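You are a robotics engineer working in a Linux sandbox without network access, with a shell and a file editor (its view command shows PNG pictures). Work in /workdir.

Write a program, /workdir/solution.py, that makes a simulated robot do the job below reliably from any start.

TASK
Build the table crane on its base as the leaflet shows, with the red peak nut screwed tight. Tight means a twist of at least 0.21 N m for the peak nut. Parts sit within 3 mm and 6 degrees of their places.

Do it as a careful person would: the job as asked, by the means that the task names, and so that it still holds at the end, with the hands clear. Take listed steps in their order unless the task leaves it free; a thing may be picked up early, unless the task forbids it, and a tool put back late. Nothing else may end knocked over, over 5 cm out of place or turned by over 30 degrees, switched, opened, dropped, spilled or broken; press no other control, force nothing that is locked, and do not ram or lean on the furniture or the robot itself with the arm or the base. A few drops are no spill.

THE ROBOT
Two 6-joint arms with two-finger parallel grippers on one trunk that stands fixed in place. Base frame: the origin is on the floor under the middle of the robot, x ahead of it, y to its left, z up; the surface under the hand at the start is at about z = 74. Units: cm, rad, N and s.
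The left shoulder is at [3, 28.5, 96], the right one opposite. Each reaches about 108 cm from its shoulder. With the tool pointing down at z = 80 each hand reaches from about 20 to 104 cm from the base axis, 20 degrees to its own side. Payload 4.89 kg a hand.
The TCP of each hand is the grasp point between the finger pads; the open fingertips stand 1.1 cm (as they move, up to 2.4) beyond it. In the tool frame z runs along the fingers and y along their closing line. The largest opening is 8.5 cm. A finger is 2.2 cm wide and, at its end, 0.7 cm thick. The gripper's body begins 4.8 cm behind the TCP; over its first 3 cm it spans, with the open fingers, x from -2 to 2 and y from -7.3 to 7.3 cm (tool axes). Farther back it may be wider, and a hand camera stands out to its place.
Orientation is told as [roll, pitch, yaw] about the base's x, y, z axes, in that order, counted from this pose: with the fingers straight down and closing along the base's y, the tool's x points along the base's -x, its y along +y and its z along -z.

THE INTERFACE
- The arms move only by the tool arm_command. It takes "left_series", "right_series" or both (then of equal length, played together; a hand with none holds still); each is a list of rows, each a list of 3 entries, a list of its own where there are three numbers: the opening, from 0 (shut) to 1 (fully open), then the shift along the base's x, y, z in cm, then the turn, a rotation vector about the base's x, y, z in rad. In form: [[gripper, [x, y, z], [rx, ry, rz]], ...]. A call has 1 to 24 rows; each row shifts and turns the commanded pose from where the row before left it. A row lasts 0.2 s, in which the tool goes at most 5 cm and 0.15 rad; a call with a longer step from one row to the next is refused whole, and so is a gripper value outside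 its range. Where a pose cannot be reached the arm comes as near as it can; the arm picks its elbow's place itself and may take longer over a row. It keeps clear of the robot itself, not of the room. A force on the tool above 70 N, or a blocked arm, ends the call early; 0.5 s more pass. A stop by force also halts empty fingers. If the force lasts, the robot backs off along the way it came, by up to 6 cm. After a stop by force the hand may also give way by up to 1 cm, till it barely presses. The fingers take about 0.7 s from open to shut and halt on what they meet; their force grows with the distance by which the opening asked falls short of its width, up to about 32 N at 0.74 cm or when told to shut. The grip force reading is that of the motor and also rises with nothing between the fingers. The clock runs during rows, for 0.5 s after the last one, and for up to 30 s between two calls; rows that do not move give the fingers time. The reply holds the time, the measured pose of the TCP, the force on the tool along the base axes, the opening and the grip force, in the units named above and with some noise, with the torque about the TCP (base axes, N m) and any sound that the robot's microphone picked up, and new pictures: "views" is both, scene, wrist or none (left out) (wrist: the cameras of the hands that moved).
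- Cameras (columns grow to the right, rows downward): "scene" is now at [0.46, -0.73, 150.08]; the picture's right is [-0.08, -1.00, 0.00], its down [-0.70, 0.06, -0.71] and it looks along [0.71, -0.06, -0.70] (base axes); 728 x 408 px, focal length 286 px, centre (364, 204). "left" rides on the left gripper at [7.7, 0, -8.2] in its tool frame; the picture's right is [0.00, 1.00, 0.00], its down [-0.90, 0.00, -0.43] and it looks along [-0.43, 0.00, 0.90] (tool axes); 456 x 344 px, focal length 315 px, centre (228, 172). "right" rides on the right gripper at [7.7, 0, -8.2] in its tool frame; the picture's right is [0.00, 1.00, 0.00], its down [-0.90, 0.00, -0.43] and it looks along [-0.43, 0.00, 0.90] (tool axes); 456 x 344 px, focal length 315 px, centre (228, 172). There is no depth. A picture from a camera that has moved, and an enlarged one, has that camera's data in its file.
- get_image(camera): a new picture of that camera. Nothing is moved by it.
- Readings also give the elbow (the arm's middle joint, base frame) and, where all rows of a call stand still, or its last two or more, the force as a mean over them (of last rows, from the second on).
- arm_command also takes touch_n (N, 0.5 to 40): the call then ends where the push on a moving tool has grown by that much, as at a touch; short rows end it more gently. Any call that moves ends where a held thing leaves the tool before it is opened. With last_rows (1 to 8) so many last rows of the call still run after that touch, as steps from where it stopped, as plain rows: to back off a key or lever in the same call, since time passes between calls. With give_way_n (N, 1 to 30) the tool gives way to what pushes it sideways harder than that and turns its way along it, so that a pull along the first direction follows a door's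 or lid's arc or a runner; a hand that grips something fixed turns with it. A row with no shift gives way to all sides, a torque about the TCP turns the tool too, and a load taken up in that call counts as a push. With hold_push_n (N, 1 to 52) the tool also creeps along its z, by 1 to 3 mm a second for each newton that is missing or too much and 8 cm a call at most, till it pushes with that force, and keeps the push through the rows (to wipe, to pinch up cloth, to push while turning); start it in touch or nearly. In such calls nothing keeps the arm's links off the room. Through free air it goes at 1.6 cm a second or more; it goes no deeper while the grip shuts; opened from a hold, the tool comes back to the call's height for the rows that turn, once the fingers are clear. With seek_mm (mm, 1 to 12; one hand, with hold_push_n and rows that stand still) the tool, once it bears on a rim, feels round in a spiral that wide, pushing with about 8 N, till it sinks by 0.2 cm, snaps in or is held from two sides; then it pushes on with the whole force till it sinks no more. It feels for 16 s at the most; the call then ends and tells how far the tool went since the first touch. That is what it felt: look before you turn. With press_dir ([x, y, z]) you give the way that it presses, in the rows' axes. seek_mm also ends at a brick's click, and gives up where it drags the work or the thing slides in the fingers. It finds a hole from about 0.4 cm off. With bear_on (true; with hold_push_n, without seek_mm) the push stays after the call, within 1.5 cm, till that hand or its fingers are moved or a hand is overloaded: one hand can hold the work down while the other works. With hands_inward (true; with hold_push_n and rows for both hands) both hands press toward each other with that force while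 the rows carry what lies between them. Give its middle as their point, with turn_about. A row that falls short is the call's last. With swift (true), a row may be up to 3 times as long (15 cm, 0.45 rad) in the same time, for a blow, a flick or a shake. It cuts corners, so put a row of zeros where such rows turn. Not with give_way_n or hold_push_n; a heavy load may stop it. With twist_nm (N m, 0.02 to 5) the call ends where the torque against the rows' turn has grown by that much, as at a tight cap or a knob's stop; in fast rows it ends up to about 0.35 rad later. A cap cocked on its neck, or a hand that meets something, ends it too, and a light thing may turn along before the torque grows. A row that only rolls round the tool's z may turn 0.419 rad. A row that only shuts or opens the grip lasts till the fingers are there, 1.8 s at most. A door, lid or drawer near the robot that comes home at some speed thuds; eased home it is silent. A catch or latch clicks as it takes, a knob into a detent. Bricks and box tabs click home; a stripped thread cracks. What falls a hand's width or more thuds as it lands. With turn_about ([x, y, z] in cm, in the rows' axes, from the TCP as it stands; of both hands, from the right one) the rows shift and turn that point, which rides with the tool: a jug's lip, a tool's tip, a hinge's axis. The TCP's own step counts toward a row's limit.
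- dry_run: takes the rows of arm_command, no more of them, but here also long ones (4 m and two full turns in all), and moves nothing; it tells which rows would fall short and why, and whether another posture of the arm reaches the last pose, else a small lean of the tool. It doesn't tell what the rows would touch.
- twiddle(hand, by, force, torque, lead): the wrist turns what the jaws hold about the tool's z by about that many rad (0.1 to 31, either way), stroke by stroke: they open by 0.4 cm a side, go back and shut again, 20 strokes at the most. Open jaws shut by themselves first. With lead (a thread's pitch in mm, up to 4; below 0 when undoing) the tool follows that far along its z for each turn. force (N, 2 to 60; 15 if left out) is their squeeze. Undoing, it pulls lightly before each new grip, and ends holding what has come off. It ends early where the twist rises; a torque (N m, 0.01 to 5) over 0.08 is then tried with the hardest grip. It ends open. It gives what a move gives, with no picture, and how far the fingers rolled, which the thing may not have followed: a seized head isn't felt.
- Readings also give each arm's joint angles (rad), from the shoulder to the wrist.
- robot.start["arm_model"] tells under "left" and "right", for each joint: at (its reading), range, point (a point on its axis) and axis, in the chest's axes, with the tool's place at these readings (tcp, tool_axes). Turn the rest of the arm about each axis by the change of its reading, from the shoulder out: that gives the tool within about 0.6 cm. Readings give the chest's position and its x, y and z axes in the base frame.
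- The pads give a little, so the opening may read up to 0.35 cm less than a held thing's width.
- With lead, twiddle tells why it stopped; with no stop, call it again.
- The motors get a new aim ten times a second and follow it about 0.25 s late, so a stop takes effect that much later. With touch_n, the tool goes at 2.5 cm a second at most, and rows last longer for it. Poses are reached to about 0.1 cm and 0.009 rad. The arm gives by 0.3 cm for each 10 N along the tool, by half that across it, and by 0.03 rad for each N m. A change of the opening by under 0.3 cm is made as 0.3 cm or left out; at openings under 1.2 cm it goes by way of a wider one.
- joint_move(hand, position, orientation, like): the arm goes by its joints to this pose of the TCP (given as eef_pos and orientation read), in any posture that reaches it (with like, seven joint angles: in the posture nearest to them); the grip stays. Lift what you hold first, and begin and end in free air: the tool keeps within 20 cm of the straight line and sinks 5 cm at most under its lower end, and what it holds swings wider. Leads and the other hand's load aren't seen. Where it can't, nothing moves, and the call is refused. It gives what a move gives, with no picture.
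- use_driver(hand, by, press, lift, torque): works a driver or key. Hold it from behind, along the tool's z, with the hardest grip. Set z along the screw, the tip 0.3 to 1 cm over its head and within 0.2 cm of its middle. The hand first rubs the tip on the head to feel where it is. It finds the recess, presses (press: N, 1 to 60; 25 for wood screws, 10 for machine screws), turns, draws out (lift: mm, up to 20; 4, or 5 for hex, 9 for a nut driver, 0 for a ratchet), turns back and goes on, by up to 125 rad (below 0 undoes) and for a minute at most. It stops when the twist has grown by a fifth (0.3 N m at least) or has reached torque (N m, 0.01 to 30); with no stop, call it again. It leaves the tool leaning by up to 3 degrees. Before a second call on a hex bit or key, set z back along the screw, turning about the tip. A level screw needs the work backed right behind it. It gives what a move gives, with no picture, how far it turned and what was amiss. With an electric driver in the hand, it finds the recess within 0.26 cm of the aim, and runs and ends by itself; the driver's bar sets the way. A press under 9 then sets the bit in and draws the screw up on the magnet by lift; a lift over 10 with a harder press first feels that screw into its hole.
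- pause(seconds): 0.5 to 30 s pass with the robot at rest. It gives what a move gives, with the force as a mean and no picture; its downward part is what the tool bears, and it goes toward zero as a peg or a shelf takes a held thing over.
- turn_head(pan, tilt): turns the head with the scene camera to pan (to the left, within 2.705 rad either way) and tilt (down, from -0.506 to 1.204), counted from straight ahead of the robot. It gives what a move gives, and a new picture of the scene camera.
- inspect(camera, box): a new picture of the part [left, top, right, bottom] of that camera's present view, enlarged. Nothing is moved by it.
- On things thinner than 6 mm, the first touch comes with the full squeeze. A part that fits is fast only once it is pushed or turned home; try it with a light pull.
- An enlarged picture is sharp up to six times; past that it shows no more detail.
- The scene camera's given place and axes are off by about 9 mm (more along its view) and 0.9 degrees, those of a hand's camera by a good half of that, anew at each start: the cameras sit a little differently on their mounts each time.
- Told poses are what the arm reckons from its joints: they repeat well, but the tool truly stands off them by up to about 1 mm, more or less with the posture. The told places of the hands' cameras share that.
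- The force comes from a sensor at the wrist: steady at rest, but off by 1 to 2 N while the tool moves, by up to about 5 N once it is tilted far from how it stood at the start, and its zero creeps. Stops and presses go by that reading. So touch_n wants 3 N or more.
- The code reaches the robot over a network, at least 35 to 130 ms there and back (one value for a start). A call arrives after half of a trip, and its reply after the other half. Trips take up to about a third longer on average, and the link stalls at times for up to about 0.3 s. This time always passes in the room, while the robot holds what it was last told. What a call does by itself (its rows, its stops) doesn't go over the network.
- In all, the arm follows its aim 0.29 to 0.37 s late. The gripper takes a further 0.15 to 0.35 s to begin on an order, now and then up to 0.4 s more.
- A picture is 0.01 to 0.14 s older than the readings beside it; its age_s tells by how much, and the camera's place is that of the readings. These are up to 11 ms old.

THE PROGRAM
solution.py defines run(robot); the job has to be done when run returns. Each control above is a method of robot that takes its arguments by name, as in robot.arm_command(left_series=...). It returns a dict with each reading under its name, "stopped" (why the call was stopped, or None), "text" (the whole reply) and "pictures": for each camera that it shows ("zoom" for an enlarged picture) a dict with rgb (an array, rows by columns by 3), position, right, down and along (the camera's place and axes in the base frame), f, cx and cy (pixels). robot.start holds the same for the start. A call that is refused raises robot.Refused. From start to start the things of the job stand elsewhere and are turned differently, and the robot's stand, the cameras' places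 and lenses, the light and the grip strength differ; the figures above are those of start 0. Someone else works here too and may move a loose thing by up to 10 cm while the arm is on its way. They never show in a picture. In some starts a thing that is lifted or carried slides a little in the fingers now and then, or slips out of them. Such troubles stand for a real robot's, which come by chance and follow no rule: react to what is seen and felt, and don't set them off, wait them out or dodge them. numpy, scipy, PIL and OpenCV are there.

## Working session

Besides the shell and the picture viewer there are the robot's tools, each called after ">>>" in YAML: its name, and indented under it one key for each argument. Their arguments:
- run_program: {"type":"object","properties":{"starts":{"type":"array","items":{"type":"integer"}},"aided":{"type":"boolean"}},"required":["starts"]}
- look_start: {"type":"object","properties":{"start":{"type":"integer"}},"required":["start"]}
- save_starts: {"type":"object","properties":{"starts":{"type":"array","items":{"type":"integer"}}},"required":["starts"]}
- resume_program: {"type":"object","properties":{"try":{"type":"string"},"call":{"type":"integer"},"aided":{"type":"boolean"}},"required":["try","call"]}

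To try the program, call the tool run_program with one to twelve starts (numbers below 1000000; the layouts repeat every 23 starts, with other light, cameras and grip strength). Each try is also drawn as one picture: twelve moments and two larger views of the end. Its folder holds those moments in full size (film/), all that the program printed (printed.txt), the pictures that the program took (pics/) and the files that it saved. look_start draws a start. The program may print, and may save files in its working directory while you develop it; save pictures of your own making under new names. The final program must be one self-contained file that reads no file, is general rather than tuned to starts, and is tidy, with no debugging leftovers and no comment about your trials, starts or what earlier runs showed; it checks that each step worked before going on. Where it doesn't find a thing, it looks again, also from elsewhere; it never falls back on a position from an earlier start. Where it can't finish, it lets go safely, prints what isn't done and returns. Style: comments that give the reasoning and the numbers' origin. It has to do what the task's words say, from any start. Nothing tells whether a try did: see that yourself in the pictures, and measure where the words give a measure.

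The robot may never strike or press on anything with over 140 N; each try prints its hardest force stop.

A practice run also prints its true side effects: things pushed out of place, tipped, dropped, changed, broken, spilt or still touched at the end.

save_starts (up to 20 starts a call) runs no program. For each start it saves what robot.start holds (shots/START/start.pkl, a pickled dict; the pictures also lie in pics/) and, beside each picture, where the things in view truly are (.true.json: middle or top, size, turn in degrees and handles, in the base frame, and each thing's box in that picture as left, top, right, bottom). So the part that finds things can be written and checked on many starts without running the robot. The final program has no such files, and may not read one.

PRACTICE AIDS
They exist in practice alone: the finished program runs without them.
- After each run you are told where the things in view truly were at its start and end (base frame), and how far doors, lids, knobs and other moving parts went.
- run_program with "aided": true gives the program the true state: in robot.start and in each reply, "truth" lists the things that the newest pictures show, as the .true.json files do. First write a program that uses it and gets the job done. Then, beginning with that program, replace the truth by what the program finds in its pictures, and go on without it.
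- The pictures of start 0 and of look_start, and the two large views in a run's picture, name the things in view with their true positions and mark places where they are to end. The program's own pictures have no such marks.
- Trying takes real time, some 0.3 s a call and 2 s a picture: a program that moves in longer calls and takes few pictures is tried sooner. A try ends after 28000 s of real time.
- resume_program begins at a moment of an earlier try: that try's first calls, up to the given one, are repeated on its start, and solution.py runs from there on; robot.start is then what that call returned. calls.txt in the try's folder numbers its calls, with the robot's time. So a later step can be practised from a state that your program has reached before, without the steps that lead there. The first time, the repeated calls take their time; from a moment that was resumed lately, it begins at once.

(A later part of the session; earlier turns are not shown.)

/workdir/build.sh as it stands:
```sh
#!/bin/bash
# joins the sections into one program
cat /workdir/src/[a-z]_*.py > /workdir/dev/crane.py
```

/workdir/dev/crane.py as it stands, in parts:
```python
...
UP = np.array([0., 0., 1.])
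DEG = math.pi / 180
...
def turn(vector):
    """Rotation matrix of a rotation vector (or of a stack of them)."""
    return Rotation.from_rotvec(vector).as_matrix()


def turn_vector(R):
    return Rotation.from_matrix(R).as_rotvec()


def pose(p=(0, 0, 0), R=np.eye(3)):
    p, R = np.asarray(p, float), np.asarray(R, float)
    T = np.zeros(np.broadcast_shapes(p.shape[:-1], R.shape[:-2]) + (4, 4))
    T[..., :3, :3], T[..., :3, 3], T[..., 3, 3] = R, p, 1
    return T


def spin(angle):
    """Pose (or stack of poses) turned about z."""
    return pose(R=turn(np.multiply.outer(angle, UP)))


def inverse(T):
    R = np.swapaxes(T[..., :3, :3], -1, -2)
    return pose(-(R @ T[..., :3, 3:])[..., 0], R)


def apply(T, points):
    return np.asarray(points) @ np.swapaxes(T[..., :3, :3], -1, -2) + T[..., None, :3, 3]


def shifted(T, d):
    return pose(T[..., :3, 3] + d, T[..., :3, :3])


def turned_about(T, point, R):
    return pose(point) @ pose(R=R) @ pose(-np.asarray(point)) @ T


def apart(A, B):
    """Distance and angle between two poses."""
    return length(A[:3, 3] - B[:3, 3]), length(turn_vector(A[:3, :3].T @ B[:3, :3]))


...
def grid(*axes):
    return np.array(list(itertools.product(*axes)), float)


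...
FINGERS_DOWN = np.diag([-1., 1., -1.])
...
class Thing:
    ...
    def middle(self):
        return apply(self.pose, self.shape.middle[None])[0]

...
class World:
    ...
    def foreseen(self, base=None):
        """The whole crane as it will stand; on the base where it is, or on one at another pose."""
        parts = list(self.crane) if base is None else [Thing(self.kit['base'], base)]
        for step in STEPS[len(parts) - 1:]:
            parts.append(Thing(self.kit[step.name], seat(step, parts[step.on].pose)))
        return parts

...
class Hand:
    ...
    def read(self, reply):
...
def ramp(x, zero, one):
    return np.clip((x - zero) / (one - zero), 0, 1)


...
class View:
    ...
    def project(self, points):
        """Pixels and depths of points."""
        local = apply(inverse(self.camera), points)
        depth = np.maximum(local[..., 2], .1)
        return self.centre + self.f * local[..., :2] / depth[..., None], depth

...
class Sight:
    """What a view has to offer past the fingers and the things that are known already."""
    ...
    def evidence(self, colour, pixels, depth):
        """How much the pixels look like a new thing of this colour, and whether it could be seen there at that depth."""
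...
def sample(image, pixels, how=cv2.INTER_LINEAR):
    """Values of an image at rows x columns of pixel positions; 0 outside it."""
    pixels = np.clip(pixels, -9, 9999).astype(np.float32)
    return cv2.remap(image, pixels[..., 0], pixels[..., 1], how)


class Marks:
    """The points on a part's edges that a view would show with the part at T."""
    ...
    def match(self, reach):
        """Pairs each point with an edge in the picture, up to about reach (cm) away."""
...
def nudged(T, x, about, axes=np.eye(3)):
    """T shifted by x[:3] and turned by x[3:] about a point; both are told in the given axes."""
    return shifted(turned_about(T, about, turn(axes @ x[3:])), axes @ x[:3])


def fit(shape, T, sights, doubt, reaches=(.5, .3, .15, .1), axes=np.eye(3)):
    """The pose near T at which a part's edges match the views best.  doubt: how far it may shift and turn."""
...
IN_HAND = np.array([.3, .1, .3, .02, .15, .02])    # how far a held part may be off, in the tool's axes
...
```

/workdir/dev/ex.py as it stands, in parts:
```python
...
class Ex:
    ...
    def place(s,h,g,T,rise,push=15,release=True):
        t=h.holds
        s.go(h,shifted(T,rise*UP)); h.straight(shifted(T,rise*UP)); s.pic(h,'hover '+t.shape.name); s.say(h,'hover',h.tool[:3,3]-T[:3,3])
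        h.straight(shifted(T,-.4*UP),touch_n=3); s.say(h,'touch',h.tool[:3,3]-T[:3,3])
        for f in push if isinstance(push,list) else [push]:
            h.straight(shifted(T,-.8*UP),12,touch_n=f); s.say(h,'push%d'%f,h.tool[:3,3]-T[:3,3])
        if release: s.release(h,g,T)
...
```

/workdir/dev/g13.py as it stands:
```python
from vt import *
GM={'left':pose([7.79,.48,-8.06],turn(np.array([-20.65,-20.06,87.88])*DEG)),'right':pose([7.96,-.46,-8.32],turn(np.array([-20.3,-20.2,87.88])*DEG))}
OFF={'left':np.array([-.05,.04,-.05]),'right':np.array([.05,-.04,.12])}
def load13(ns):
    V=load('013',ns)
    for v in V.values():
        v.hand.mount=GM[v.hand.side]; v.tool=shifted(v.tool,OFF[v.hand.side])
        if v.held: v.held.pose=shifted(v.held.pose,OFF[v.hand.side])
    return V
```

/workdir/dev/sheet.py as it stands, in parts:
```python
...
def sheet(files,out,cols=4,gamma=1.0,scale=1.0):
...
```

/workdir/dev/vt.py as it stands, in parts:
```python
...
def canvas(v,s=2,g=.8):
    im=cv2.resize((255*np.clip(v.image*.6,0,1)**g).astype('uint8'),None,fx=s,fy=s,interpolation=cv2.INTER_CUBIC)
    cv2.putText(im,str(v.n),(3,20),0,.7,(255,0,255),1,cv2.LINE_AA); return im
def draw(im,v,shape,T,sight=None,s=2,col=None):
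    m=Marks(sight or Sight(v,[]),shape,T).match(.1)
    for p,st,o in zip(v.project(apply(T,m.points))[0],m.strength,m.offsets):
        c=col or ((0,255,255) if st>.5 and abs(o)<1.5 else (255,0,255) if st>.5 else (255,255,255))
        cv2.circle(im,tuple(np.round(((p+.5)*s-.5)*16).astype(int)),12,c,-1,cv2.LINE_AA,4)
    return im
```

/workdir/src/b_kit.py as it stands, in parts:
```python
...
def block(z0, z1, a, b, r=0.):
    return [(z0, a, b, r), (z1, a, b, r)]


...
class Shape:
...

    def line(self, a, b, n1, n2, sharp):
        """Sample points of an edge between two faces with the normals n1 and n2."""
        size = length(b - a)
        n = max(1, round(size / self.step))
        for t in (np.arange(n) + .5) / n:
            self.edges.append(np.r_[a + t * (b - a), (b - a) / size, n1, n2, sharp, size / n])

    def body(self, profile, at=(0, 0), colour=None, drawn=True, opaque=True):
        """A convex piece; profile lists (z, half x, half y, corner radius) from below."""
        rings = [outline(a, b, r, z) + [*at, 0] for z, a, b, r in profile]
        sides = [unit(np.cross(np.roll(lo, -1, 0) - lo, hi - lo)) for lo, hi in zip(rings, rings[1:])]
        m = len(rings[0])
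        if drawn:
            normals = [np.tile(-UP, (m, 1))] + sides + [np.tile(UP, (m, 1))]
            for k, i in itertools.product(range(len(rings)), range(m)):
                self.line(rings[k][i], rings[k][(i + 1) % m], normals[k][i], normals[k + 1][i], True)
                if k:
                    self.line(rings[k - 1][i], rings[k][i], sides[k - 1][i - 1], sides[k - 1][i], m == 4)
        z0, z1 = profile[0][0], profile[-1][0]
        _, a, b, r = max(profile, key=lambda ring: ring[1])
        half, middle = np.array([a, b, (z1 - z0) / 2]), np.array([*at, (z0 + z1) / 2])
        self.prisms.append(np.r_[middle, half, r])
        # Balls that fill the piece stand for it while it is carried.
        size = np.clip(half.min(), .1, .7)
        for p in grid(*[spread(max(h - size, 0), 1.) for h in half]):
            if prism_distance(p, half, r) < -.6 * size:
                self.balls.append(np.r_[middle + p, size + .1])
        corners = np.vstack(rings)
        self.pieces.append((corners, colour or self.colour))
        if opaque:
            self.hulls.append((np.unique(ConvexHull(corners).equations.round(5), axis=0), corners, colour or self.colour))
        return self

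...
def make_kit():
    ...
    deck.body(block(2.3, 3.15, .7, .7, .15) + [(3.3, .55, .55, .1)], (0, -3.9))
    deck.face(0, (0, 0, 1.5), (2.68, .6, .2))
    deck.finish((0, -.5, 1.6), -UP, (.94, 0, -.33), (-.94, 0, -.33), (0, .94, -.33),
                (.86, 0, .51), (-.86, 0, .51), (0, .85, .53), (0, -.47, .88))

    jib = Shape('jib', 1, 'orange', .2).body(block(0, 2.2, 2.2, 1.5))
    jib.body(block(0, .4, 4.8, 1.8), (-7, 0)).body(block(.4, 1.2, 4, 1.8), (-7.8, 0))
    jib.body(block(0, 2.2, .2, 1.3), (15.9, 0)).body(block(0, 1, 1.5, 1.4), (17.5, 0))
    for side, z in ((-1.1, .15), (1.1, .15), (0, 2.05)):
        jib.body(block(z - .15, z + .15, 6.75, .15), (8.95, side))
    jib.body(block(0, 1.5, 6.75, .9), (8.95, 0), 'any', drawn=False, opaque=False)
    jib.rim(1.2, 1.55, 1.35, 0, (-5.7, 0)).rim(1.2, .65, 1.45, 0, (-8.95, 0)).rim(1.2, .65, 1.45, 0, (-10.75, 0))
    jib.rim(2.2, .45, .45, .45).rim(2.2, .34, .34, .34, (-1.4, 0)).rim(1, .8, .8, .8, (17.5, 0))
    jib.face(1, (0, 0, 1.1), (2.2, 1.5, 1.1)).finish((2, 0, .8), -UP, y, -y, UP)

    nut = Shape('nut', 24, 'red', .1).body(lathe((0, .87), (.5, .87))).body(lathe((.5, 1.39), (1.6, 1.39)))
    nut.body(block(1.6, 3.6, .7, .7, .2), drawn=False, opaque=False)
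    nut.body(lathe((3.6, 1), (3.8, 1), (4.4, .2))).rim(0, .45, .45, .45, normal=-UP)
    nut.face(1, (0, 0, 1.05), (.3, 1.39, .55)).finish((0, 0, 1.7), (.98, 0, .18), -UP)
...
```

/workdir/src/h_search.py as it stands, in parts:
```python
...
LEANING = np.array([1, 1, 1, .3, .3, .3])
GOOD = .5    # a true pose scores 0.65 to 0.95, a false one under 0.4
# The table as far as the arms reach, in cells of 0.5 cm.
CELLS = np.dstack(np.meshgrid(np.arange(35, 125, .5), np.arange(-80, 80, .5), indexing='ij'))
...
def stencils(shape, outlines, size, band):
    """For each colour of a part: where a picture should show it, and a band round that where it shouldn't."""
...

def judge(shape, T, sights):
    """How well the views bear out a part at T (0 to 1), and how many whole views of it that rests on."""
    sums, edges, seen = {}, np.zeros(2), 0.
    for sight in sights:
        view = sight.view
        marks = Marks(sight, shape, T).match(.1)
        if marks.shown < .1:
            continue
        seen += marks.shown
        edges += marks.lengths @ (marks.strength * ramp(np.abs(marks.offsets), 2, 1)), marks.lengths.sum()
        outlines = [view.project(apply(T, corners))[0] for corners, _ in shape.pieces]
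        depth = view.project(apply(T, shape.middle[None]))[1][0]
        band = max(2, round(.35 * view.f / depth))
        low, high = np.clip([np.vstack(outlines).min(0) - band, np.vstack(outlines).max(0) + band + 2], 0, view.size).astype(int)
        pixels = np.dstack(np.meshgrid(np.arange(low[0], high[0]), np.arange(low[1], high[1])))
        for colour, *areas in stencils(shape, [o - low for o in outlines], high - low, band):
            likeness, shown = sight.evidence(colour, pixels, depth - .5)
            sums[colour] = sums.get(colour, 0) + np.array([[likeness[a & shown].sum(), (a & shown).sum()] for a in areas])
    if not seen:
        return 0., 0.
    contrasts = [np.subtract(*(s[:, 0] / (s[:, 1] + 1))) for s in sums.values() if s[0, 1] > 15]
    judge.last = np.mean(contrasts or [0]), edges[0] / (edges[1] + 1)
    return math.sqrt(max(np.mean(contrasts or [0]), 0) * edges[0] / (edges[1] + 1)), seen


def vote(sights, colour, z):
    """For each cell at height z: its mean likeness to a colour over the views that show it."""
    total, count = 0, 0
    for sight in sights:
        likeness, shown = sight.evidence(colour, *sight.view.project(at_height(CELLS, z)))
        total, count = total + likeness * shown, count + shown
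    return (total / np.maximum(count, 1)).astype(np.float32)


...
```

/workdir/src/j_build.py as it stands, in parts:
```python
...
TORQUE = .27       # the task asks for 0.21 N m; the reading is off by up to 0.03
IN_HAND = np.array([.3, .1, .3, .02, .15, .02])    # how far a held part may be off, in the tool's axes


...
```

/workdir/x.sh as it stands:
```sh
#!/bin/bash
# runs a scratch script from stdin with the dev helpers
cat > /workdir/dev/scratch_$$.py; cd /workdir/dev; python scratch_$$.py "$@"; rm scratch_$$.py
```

View /workdir/pics/o.png

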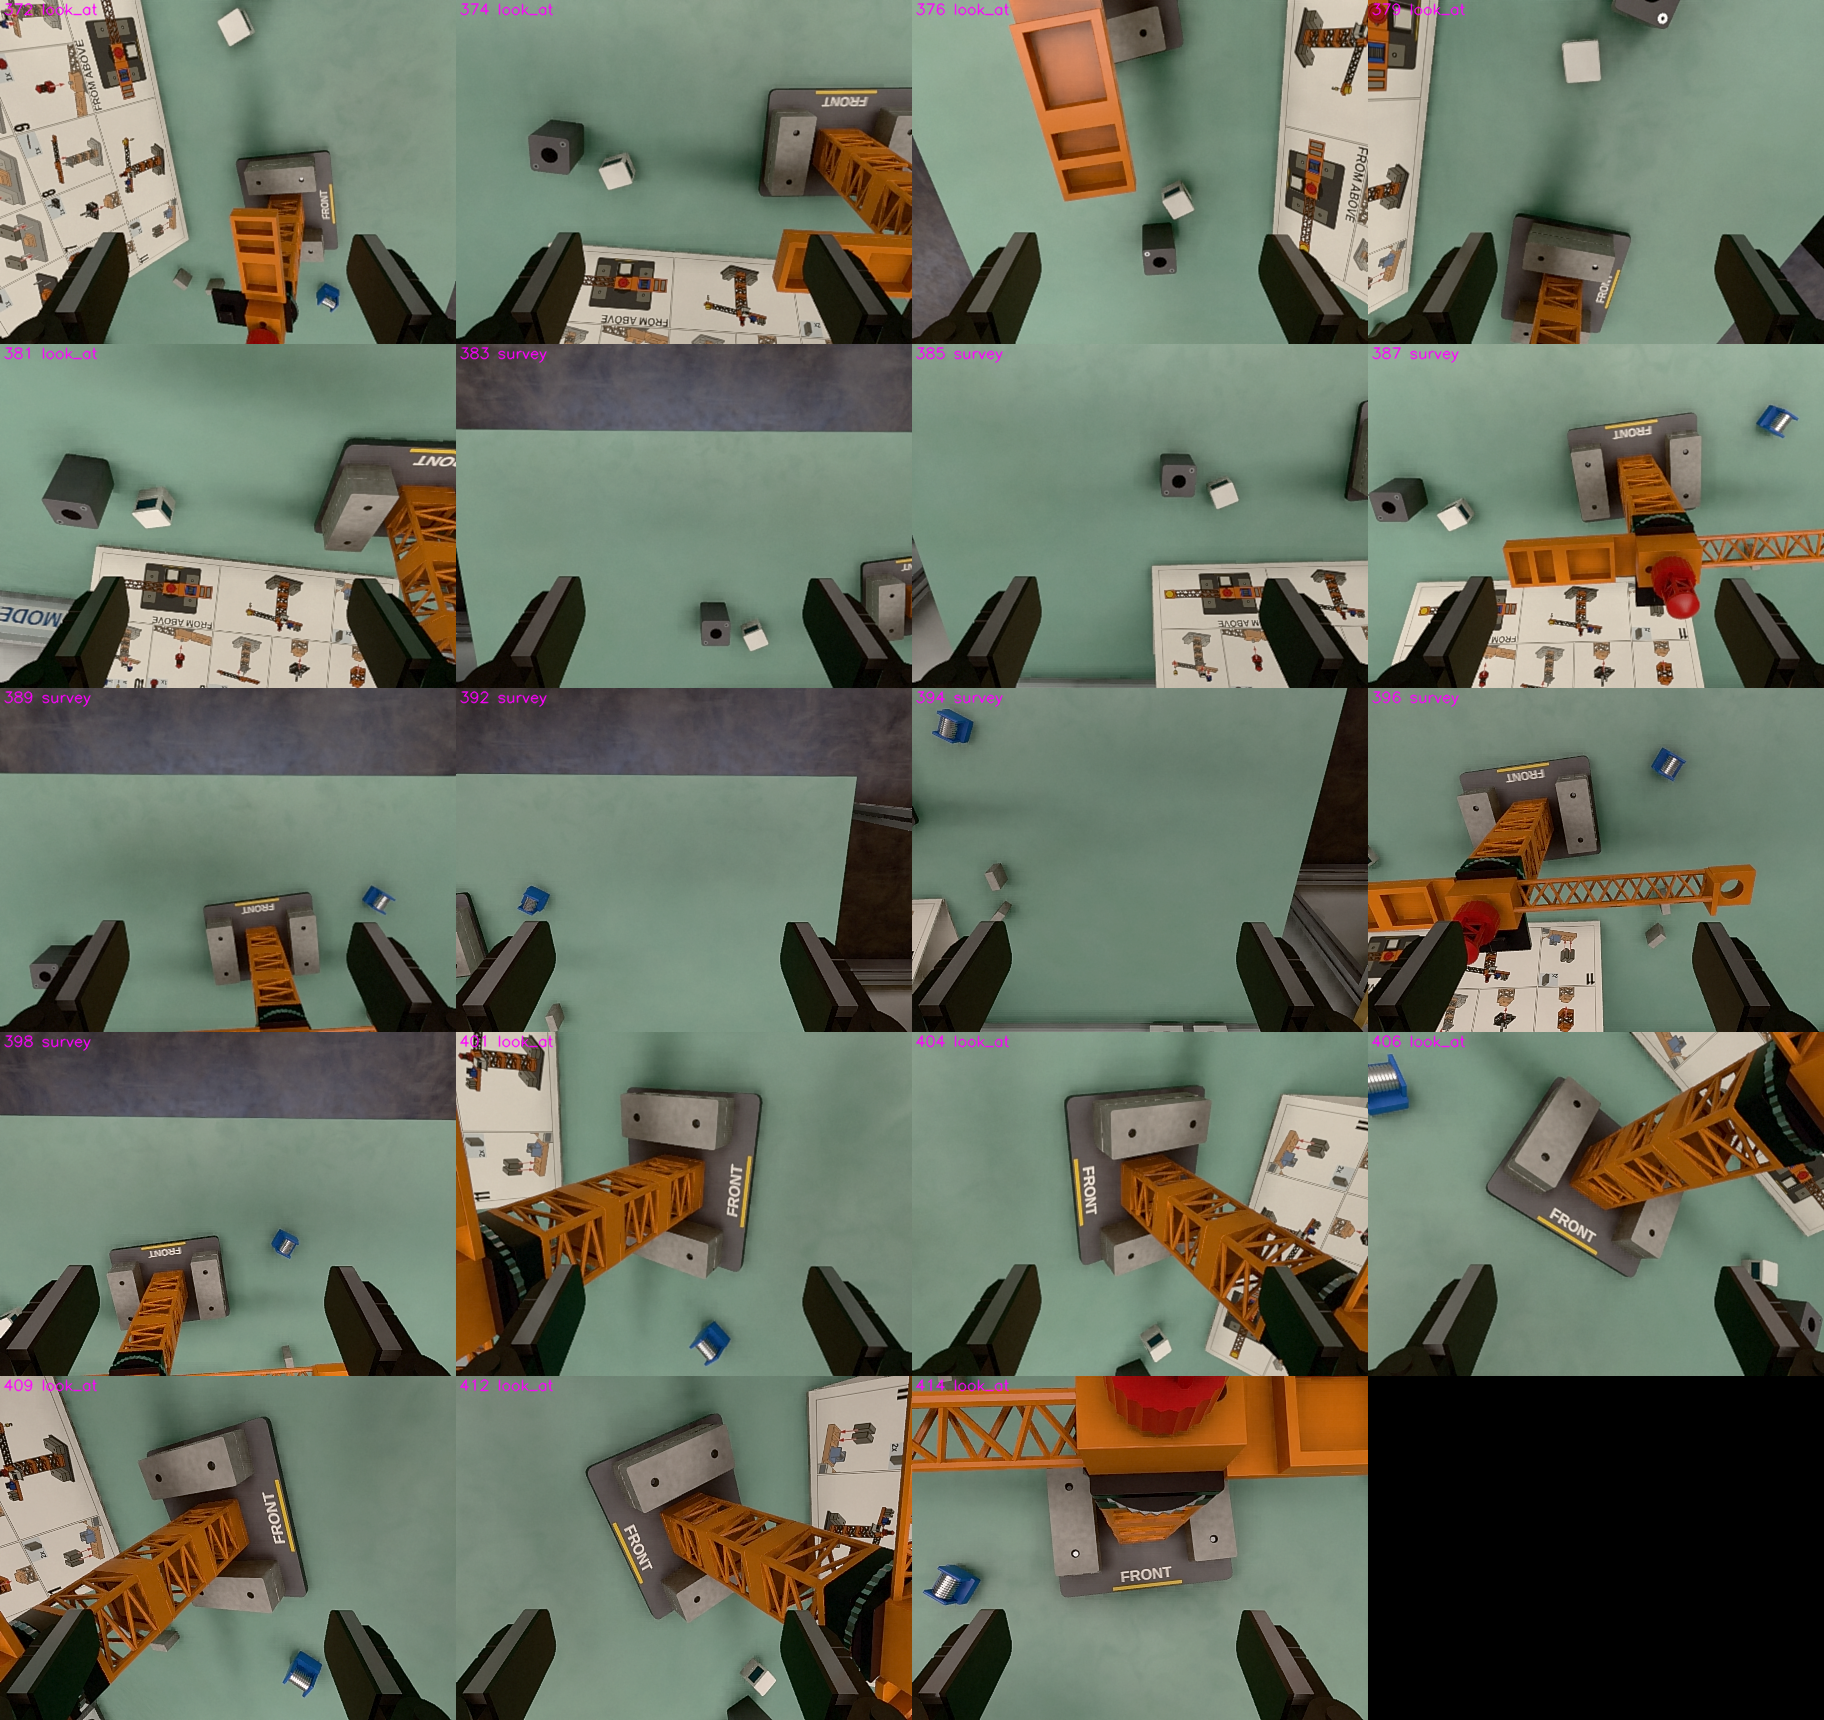

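```bash
cd /workdir && python - <<'EOF'
p='/workdir/src/h_search.py'; s=open(p).read()
old=s[s.index("def judge(shape, T, sights):"):s.index("def vote(")]
new='''def judge(shape, T, sights, expected=False):
    """How well the views bear out a part at T (0 to 1), and how many whole views of it that rests on.

    Its edges have to show, and its colour has to stand out from what is round it.  A part that is expected there,
    in the hand or on the crane, often has its like behind it, so it only has to show its colour.
    """
    sums, edges, seen = {}, np.zeros(2), 0.
    for sight in sights:
        view = sight.view
        marks = Marks(sight, shape, T).match(.1)
        if marks.shown < .1:
            continue
        seen += marks.shown
        edges += marks.lengths @ (marks.strength * ramp(np.abs(marks.offsets), 2, 1)), marks.lengths.sum()
        outlines = [view.project(apply(T, corners))[0] for corners, _ in shape.pieces]
        depth = view.project(apply(T, shape.middle[None]))[1][0]
        band = max(2, round(.35 * view.f / max(depth, 5)))
        low, high = np.clip([np.vstack(outlines).min(0) - band, np.vstack(outlines).max(0) + band + 2], 0, view.size).astype(int)
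        pixels = np.dstack(np.meshgrid(np.arange(low[0], high[0]), np.arange(low[1], high[1])))
        for colour, *areas in stencils(shape, [o - low for o in outlines], high - low, band):
            likeness, shown = sight.evidence(colour, pixels, depth - .5)
            if expected:
                likeness, shown = sample(view.colours[colour], pixels) * areas[0], sample(sight.front, pixels) > depth - .5
            sums[colour] = sums.get(colour, 0) + np.array([[likeness[a & shown].sum(), (a & shown).sum()] for a in areas])
    if not seen:
        return 0., 0.
    contrasts = [np.subtract(*(s[:, 0] / (s[:, 1] + 1))) for s in sums.values() if s[0, 1] > 15]
    judge.last = np.mean(contrasts or [0]), edges[0] / (edges[1] + 1)
    return math.sqrt(max(np.mean(contrasts or [0]), 0) * edges[0] / (edges[1] + 1)), seen


def slid_poses(shape, T, sight, count=5):
    """Poses to which a held part may have slid from T, by a sweep over all that the pads allow: those with most edges in place."""
    view, axes = sight.view, sight.view.tool[:3, :3]
    du, dv = (cv2.Sobel(view.image, -1, k, 1 - k, scale=1 / 8) for k in (1, 0))
    # For 8 directions: where an edge runs across that direction, widened to half a step of the sweep.
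    maps = [ramp(np.linalg.norm(math.cos(a) * du + math.sin(a) * dv, axis=2), .02, .07) for a in np.arange(8) * math.pi / 8]
    maps = np.vstack([cv2.GaussianBlur(cv2.dilate(m, np.ones((3, 3))), (0, 0), 1.5) for m in maps])
    shifts = grid(np.arange(-1, 1.01, .1), (0,), np.arange(-.8, 1.51, .1))
    pivot, found = apply(view.tool, [[0, 0, 1.5]])[0], []
    for angle in np.arange(-42, 43, 3) * DEG:
        turned = nudged(T, np.array([0, 0, 0, 0, angle, 0]), pivot, axes)
        marks = Marks(sight, shape, turned)
        if len(marks.points):
            pixels = np.clip(view.project(apply(turned, marks.points) + (shifts @ axes.T)[:, None])[0], 0, view.size - 1)
            pixels[..., 1] += np.round(np.arctan2(*marks.normals.T[::-1]) * 8 / math.pi) % 8 * view.size[1]
            scores = sample(maps, pixels) @ marks.lengths / marks.lengths.sum()
            found.append((scores.max(), shifted(turned, axes @ shifts[scores.argmax()])))
    return [T for _, T in sorted(found, key=first)[-count:]]


def find_in_hand(shape, T, view):
    """The score and pose of a held part that was at T.  Slides are rare, so a far one has to score better than a near one."""
    sights, axes = [Sight(view, [])], view.tool[:3, :3]
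    poses = [fit(shape, start, sights, IN_HAND, (.25, .15, .08), axes) for start in [T] + slid_poses(shape, T, sights[0])]
    scores = [judge(shape, P, sights, True)[0] for P in poses]
    k = np.argmax([score - .03 * apart(P, T)[0] - .1 * apart(P, T)[1] for score, P in zip(scores, poses)])
    return scores[k], poses[k]


'''
s=s.replace(old,new)
s=s.replace("GOOD = .5    # a true pose scores 0.65 to 0.95, a false one under 0.4\n","IN_HAND = np.array([.3, .1, .3, .02, .15, .02])    # the same for a held part, in the tool's axes\nGOOD = .5      # a true pose scores 0.6 to 0.95\nABSENT = .36   # an empty place scores less than this\n")
open(p,'w').write(s)
EOF
./build.sh; ./x.sh <<'EOF'
from g13 import *
V=load13(range(36,370)); rng=np.random.default_rng(0)
for n in (42,44,99,114,116,122,124,145,159,173,185,187,200,213,223,237,248,300,302,323,335):
    v=V[n]; sh=v.held.shape; t0=time.time()
    s0,T0=find_in_hand(sh,v.held.pose,v); dt=time.time()-t0; last=judge(sh,T0,[Sight(v,[])],True) and judge.last
    ch=inverse(v.tool)@T0@inverse(v.held.pose)@v.tool; errs=[]
    for k in range(6):
        T=nudged(T0,np.r_[rng.uniform(-.5,.5),0,rng.uniform(-1,.3),0,rng.uniform(-.4,.4),0],apply(v.tool,[[0,0,1.5]])[0],v.tool[:3,:3])
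        s,T1=find_in_hand(sh,T,v); d=apart(T1,T0); errs.append('%.2f/%.0f'%(d[0],d[1]/DEG))
    print(n,sh.name,'%.2f'%s0,'col %.2f edge %.2f'%last,ch[:3,3].round(2),(turn_vector(ch[:3,:3])/DEG).round(1),'%.1fs'%dt,*errs)
EOF
```

```text
42 slab 0.93 col 0.87 edge 0.99 [ 0.15 -0.01  0.25] [-0.6 -0.8 -0.1] 0.2s 0.00/0 0.00/0 0.00/0 0.00/0 0.00/0 0.01/0
44 slab 0.93 col 0.88 edge 0.99 [ 0.19 -0.    0.17] [-0.  -0.5 -0.3] 0.2s 0.00/0 0.00/0 0.00/0 0.00/0 0.00/0 0.00/0
99 slab 0.96 col 0.95 edge 0.98 [-0.06  0.01  0.09] [ 0.1 -0.2 -0.2] 0.2s 0.00/0 0.00/0 0.00/0 0.00/0 0.00/0 0.00/0
114 mast 0.85 col 0.96 edge 0.76 [-0.02 -0.    0.11] [-0.5  2.1 -0.1] 0.3s 0.00/0 0.00/0 0.00/0 0.00/0 0.00/0 0.00/0
116 mast 0.85 col 0.97 edge 0.76 [-0.04 -0.01  0.23] [-0.   2.6 -0.4] 0.3s 0.00/0 0.00/0 0.00/0 0.00/0 0.00/0 2.34/24
122 mast 0.84 col 0.94 edge 0.75 [ 0.25  0.03 -0.25] [  0.4 -10.4  -0. ] 0.3s 0.00/0 0.00/0 0.00/0 0.00/0 0.00/0 0.00/0
124 mast 0.79 col 0.90 edge 0.69 [ 0.23  0.03 -0.25] [  0.2 -10.4  -0.2] 0.3s 0.00/0 0.00/0 0.00/0 0.00/0 0.00/0 0.00/0
145 mast 0.84 col 0.96 edge 0.73 [ 0.18 -0.    0.18] [-0.1 -0.3 -0.4] 0.3s 0.00/0 0.00/0 0.00/0 0.00/0 0.00/0 0.00/0
159 mast 0.83 col 0.96 edge 0.71 [ 0.17 -0.01  0.18] [-0.  -0.1 -0.4] 0.3s 0.02/0 0.03/0 0.03/0 0.03/0 0.03/0 0.03/0
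173 mast 0.86 col 0.95 edge 0.77 [-0.05 -0.02  0.23] [ 0.2  2.5 -0.1] 0.3s 0.00/0 0.00/0 0.00/0 0.01/0 0.00/0 0.00/0
185 deck 0.72 col 0.92 edge 0.56 [ 0.12 -0.02  0.09] [ 0.1 -2.1  0.5] 0.4s 0.02/0 0.01/0 0.02/0 0.02/0 0.02/0 0.01/0
187 deck 0.71 col 0.92 edge 0.55 [ 0.22 -0.01  0.13] [ 0.2 -0.8  0.1] 0.4s 0.01/0 0.00/0 0.00/0 0.01/0 0.00/0 0.01/0
200 jib 0.85 col 0.92 edge 0.79 [0.28 0.01 0.14] [ 0.  -0.2 -0.4] 0.4s 0.26/1 0.25/1 0.03/0 0.03/0 0.12/0 0.22/1
213 jib 0.77 col 0.91 edge 0.64 [-0.05  0.02  0.02] [-0.3  0.6 -0. ] 0.4s 0.34/2 0.08/0 0.07/0 0.08/1 0.34/2 0.27/2
223 jib 0.77 col 0.92 edge 0.65 [-0.11 -0.01  0.19] [-0.1 -0.5 -0.1] 0.4s 0.05/0 0.28/2 0.26/2 0.07/0 0.08/0 0.08/0
237 nut 0.82 col 0.72 edge 0.92 [-0.25  0.03  0.24] [ 0.8  1.1 -0.6] 0.2s 0.01/0 0.01/0 0.02/0 0.02/0 0.01/0 0.01/0
248 nut 0.77 col 0.80 edge 0.73 [0.06 0.02 0.26] [ 0.2 -0.3  0.2] 0.2s 0.01/0 0.01/0 0.00/0 0.00/0 0.00/0 0.01/0
300 hook 0.86 col 0.93 edge 0.79 [ 0.06 -0.04  0.33] [-0.4 -1.1  0.3] 0.2s 0.00/0 0.00/0 0.00/0 0.00/0 0.23/3 0.01/0
302 hook 0.86 col 0.94 edge 0.79 [0.16 0.   0.22] [ 0.1 -0.5 -0.1] 0.2s 0.00/0 0.01/0 0.01/0 0.01/0 0.01/0 0.02/0
323 hook 0.85 col 0.95 edge 0.76 [ 0.06 -0.    0.27] [-0.2 -0.5 -0.5] 0.2s 0.02/0 0.02/0 0.00/0 0.02/0 0.02/0 0.02/0
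335 hook 0.91 col 0.97 edge 0.85 [ 0.05 -0.02  0.33] [-0.2 -0.9  0. ] 0.2s 0.01/0 0.01/0 0.01/0 0.01/0 0.03/0 0.00/0
```

```bash
cd /workdir && ./x.sh <<'EOF' && echo ok
from g13 import *
V=load13([213,200])
ims=[]
for n,v in V.items():
    sh=v.held.shape; s,T=find_in_hand(sh,v.held.pose,v)
    im=draw(canvas(v,4,.7),v,sh,T,s=4)[:,640:1200].copy(); ims.append(im)
V=load13([208,230])
v=V[230]; t=[t for t in v.things if t.shape.name=='jib'][0]
T=fit(t.shape,t.pose,[Sight(v,[])],[1,1,1,.1,.1,.1]); ims.append(draw(canvas(v,4,.7),v,t.shape,T,s=4)[:,640:1200].copy())
sheet(ims,'/workdir/pics/o.png',3)
EOF
```

```text
ok
```

View /workdir/pics/o.png

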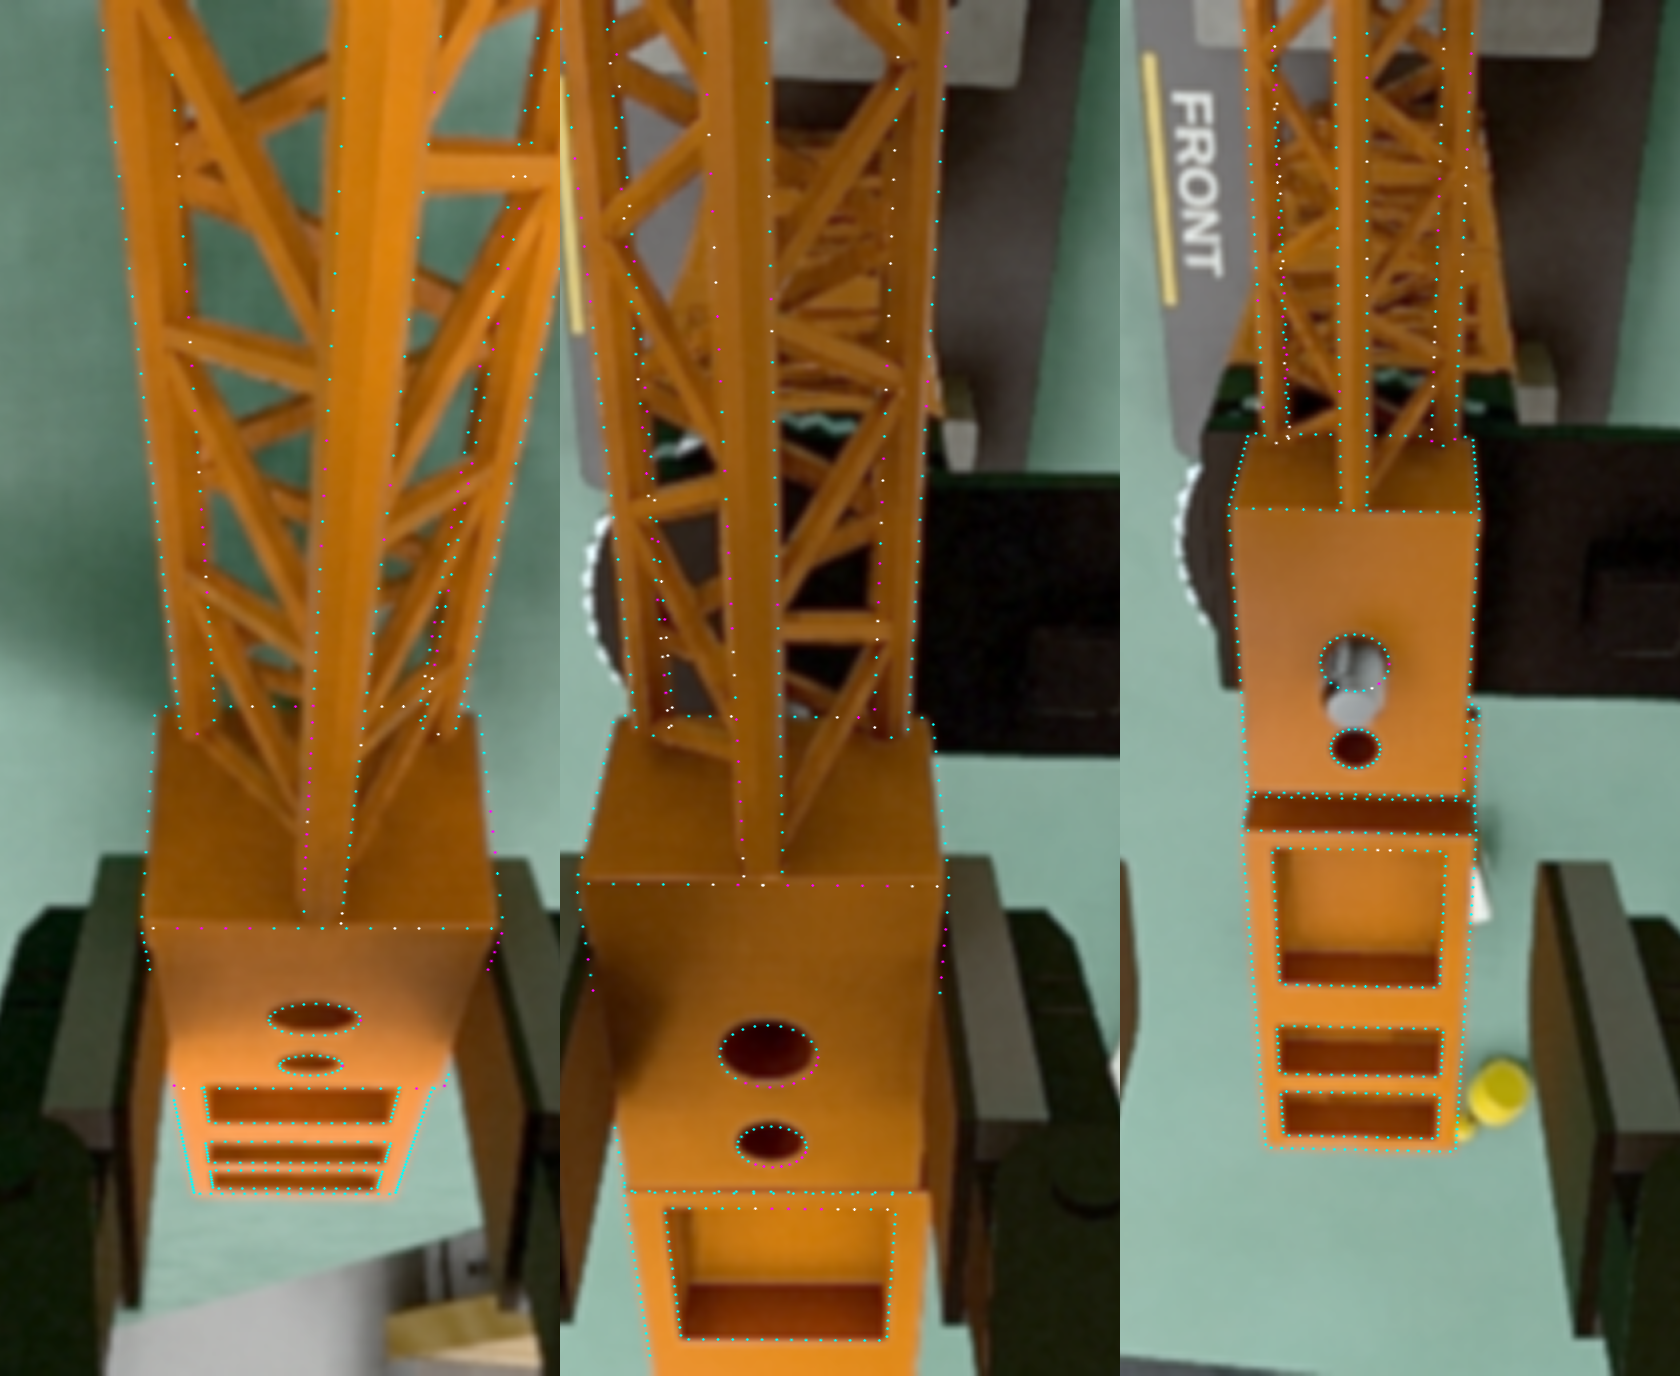

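```bash
cd /workdir && python - <<'EOF'
p='/workdir/src/b_kit.py'; s=open(p).read()
s=s.replace("def line(self, a, b, n1, n2, sharp):","def line(self, a, b, n1, n2, sharp, weight=1.):")
s=s.replace("n1, n2, sharp, size / n])","n1, n2, sharp, weight * size / n])")
s=s.replace('''    def body(self, profile, at=(0, 0), colour=None, drawn=True, opaque=True):
        """A convex piece; profile lists (z, half x, half y, corner radius) from below."""''','''    def body(self, profile, at=(0, 0), colour=None, drawn=1., opaque=True):
        """A convex piece; profile lists (z, half x, half y, corner radius) from below.  drawn: how much its edges count."""''')
s=s.replace("normals[k + 1][i], True)","normals[k + 1][i], True, drawn)").replace("sides[k - 1][i], m == 4)","sides[k - 1][i], m == 4, drawn)")
s=s.replace("drawn=False","drawn=0")
s=s.replace("""    for side, z in ((-1.1, .15), (1.1, .15), (0, 2.05)):
        jib.body(block(z - .15, z + .15, 6.75, .15), (8.95, side))
""","""    # The three chords are six-sided rods, which square bars match only roughly.
    for side, z in ((-1.1, .15), (1.1, .15), (0, 2.05)):
        jib.body(block(z - .15, z + .15, 6.75, .155), (8.95, side), drawn=.3)
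""")
open(p,'w').write(s)
p='/workdir/src/j_build.py'; s=open(p).read()
s=s.replace("IN_HAND = np.array([.3, .1, .3, .02, .15, .02])    # how far a held part may be off, in the tool's axes\n","")
open(p,'w').write(s)
EOF
./build.sh; ./x.sh <<'EOF'
from g13 import *
V=load13(range(36,370)); rng=np.random.default_rng(0)
for n in (200,213,215,221,223):
    v=V[n]; sh=v.held.shape; t0=time.time()
    s0,T0=find_in_hand(sh,v.held.pose,v); dt=time.time()-t0; last=judge(sh,T0,[Sight(v,[])],True) and judge.last
    ch=inverse(v.tool)@T0; errs=[]
    for k in range(10):
        T=nudged(T0,np.r_[rng.uniform(-.5,.5),0,rng.uniform(-1,.3),0,rng.uniform(-.4,.4),0],apply(v.tool,[[0,0,1.5]])[0],v.tool[:3,:3])
        s,T1=find_in_hand(sh,T,v); d=apart(T1,T0); errs.append('%.2f/%.0f'%(d[0],d[1]/DEG))
    print(n,sh.name,'%.2f'%s0,'col %.2f edge %.2f'%last,ch[:3,3].round(2),(turn_vector(ch[:3,:3]@FINGERS_DOWN)/DEG).round(1),'%.1fs'%dt,*errs)
print('expected-mode scores of crane parts, present and absent')
V=load13([51,70,89,151,165,179,193,213,230,248,255,269,271,272,274,283,294,374,387,396,401,404,409,412,414])
w=World(74.); w.kit=K; B=pose([81.05,-1.2,74],spin(-81.9*DEG)[:3,:3]); cr=w.foreseen(B)
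for k in range(8,16): cr[k].pose=turned_about(cr[k].pose,B[:3,3],turn(UP*(180-(4*(0))) *DEG))
built={51:2,70:3,89:4,151:6,165:7,179:8,193:9,213:9,230:10,248:10}
for n,v in V.items():
    m=built.get(n,11); out=[]
    for k,t in enumerate(cr):
        if k>m and m<11: continue
        S=[Sight(v,[x for x in cr[:m] if x is not t]+([v.held] if v.held else []))]
        P=t.pose if n<265 or k<8 else turned_about(t.pose,B[:3,3],turn(-4*DEG*UP))
        T=fit(t.shape,P,S,[.3,.3,.03,.005,.01,.05],(.3,.15,.1)); sc,seen=judge(t.shape,T,S,True)
        if seen>.25: out.append('%s%s %.2f(%.1f)'%('' if k<m else 'NO-',t.shape.name[:4],sc,seen))
    print(n,*out)
EOF
```

```text
200 jib 0.89 col 0.94 edge 0.84 [0.68 0.02 3.37] [ 45.7   0.7 174. ] 0.4s 0.00/0 0.04/0 0.01/0 0.06/1 0.03/0 0.01/0 0.00/0 0.04/0 0.01/0 0.04/0
213 jib 0.83 col 0.92 edge 0.75 [0.07 0.01 3.05] [ 15.8   0.7 179.2] 0.4s 0.01/0 0.03/1 0.01/0 0.01/0 0.01/0 0.00/0 0.01/0 0.01/0 0.03/1 0.03/1
215 jib 0.84 col 0.92 edge 0.76 [0.09 0.02 3.03] [ 15.9   0.7 179.2] 0.4s 0.01/0 0.03/0 0.03/0 0.00/0 0.05/0 0.02/0 0.02/0 0.04/0 0.01/0 0.01/0
221 jib 0.83 col 0.91 edge 0.76 [0.07 0.01 3.04] [ 15.9   1.  179.2] 0.4s 0.03/0 0.02/0 0.05/1 0.06/1 0.04/0 0.04/0 0.02/0 0.02/0 0.02/0 0.03/0
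223 jib 0.84 col 0.92 edge 0.76 [0.07 0.02 3.04] [ 15.9   1.1 179.2] 0.4s 0.05/1 0.03/0 0.02/0 0.02/0 0.02/0 0.02/0 0.05/0 0.03/0 0.01/0 0.03/0
expected-mode scores of crane parts, present and absent
51 base 0.86(0.8) slab 0.95(0.9) NO-slab 0.16(0.6)
70 base 0.88(0.8) slab 0.83(0.7) slab 0.94(0.9) NO-slab 0.62(0.6)
89 base 0.86(0.7) slab 0.84(0.8) slab 0.97(1.0) NO-slab 0.55(0.7)
151 base 0.85(0.4) slab 0.05(0.5) slab 0.86(1.0) slab 0.85(0.9) mast 0.87(1.0) NO-mast 0.44(1.0)
165 base 0.89(0.3) slab 0.00(0.3) slab 0.83(1.0) slab 0.88(0.8) mast 0.98(0.3) mast 0.89(1.0) NO-mast 0.43(1.0)
179 base 0.77(0.3) slab 0.84(0.9) slab 0.85(0.8) mast 0.84(0.3) mast 0.87(0.3) mast 0.85(1.0) NO-deck 0.03(1.0)
193 base 0.71(0.3) slab 0.88(0.9) slab 0.86(0.7) mast 0.84(0.3) mast 0.92(0.3) deck 0.76(1.0) NO-jib 0.18(0.7)
213 deck 0.62(0.6)
230 base 0.52(0.3) deck 0.72(0.7) jib 0.83(0.7) NO-nut 0.06(1.0)
248 base 0.67(0.3) slab 0.97(0.3) deck 0.70(0.5) jib 0.92(0.4) NO-nut 0.04(0.5)
255 base 0.62(0.4) slab 0.79(0.5) deck 0.65(0.5) jib 0.49(0.3) nut 0.36(1.0) NO-winc 0.00(0.5) NO-cab 0.20(0.7)
272 slab 0.99(0.5) slab 0.86(0.6) mast 0.86(0.3) deck 0.73(0.5) jib 0.87(0.9) nut 0.74(1.0) NO-hook 0.03(0.3) NO-winc 0.00(0.9) NO-cab 0.34(0.6) NO-coun 0.18(0.9) NO-coun 0.23(0.9)
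274 slab 0.81(0.4) deck 0.68(0.5) jib 0.91(0.6) nut 0.76(1.0) NO-winc 0.00(0.8) NO-cab 0.02(1.0) NO-coun 0.06(0.3)
283 base 0.75(0.3) slab 0.96(0.9) slab 0.85(0.5) mast 0.92(0.3) mast 0.83(0.3) deck 0.72(0.5) jib 0.87(0.8) nut 0.73(1.0) NO-winc 0.00(0.9) NO-cab 0.13(0.7) NO-coun 0.18(0.9) NO-coun 0.26(1.0)
294 base 0.75(0.3) slab 0.96(0.9) slab 0.85(0.5) mast 0.97(0.3) mast 0.82(0.3) deck 0.70(0.5) jib 0.87(0.9) nut 0.72(1.0) NO-winc 0.00(0.9) NO-cab 0.18(0.7) NO-coun 0.24(0.9) NO-coun 0.29(1.0)
374 base 0.78(0.4) slab 0.74(0.3) slab 0.86(1.0) mast 0.95(0.4) mast 0.85(0.4) jib 0.76(0.3) NO-winc 0.00(0.3) NO-coun 0.30(0.4)
387 base 0.75(0.3) slab 0.95(1.0) slab 0.86(0.7) mast 0.86(0.3) mast 0.87(0.3) deck 0.72(0.4) jib 0.84(0.7) nut 0.70(1.0) NO-winc 0.00(0.9) NO-cab 0.52(0.5) NO-coun 0.16(0.9) NO-coun 0.24(0.9)
396 base 0.81(0.3) slab 0.84(0.5) slab 0.95(1.0) mast 0.94(0.3) mast 0.88(0.3) mast 0.89(0.3) deck 0.71(0.5) jib 0.84(0.7) nut 0.70(0.6) NO-hook 0.03(0.5) NO-winc 0.00(0.8) NO-cab 0.39(0.6)
401 base 0.89(0.4) slab 0.94(1.0) slab 0.87(0.6) mast 0.96(0.5) mast 0.76(0.5) mast 0.78(0.4) deck 0.74(0.3)
404 base 0.86(0.4) slab 0.84(0.4) slab 0.87(0.5) slab 0.91(1.0) mast 0.92(0.5) mast 0.68(0.5) mast 0.78(0.4)
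409 base 0.88(0.4) slab 0.96(1.0) slab 0.86(0.6) mast 0.94(0.4) mast 0.78(0.5) mast 0.74(0.4)
412 base 0.84(0.4) slab 0.84(0.3) slab 0.86(0.5) slab 0.91(1.0) mast 0.93(0.4) mast 0.72(0.5) mast 0.80(0.4) deck 0.77(0.3)
414 slab 0.90(0.5) slab 0.89(0.7) deck 0.86(0.3) jib 0.92(0.3) nut 0.66(0.3) NO-winc 0.00(0.3)
```

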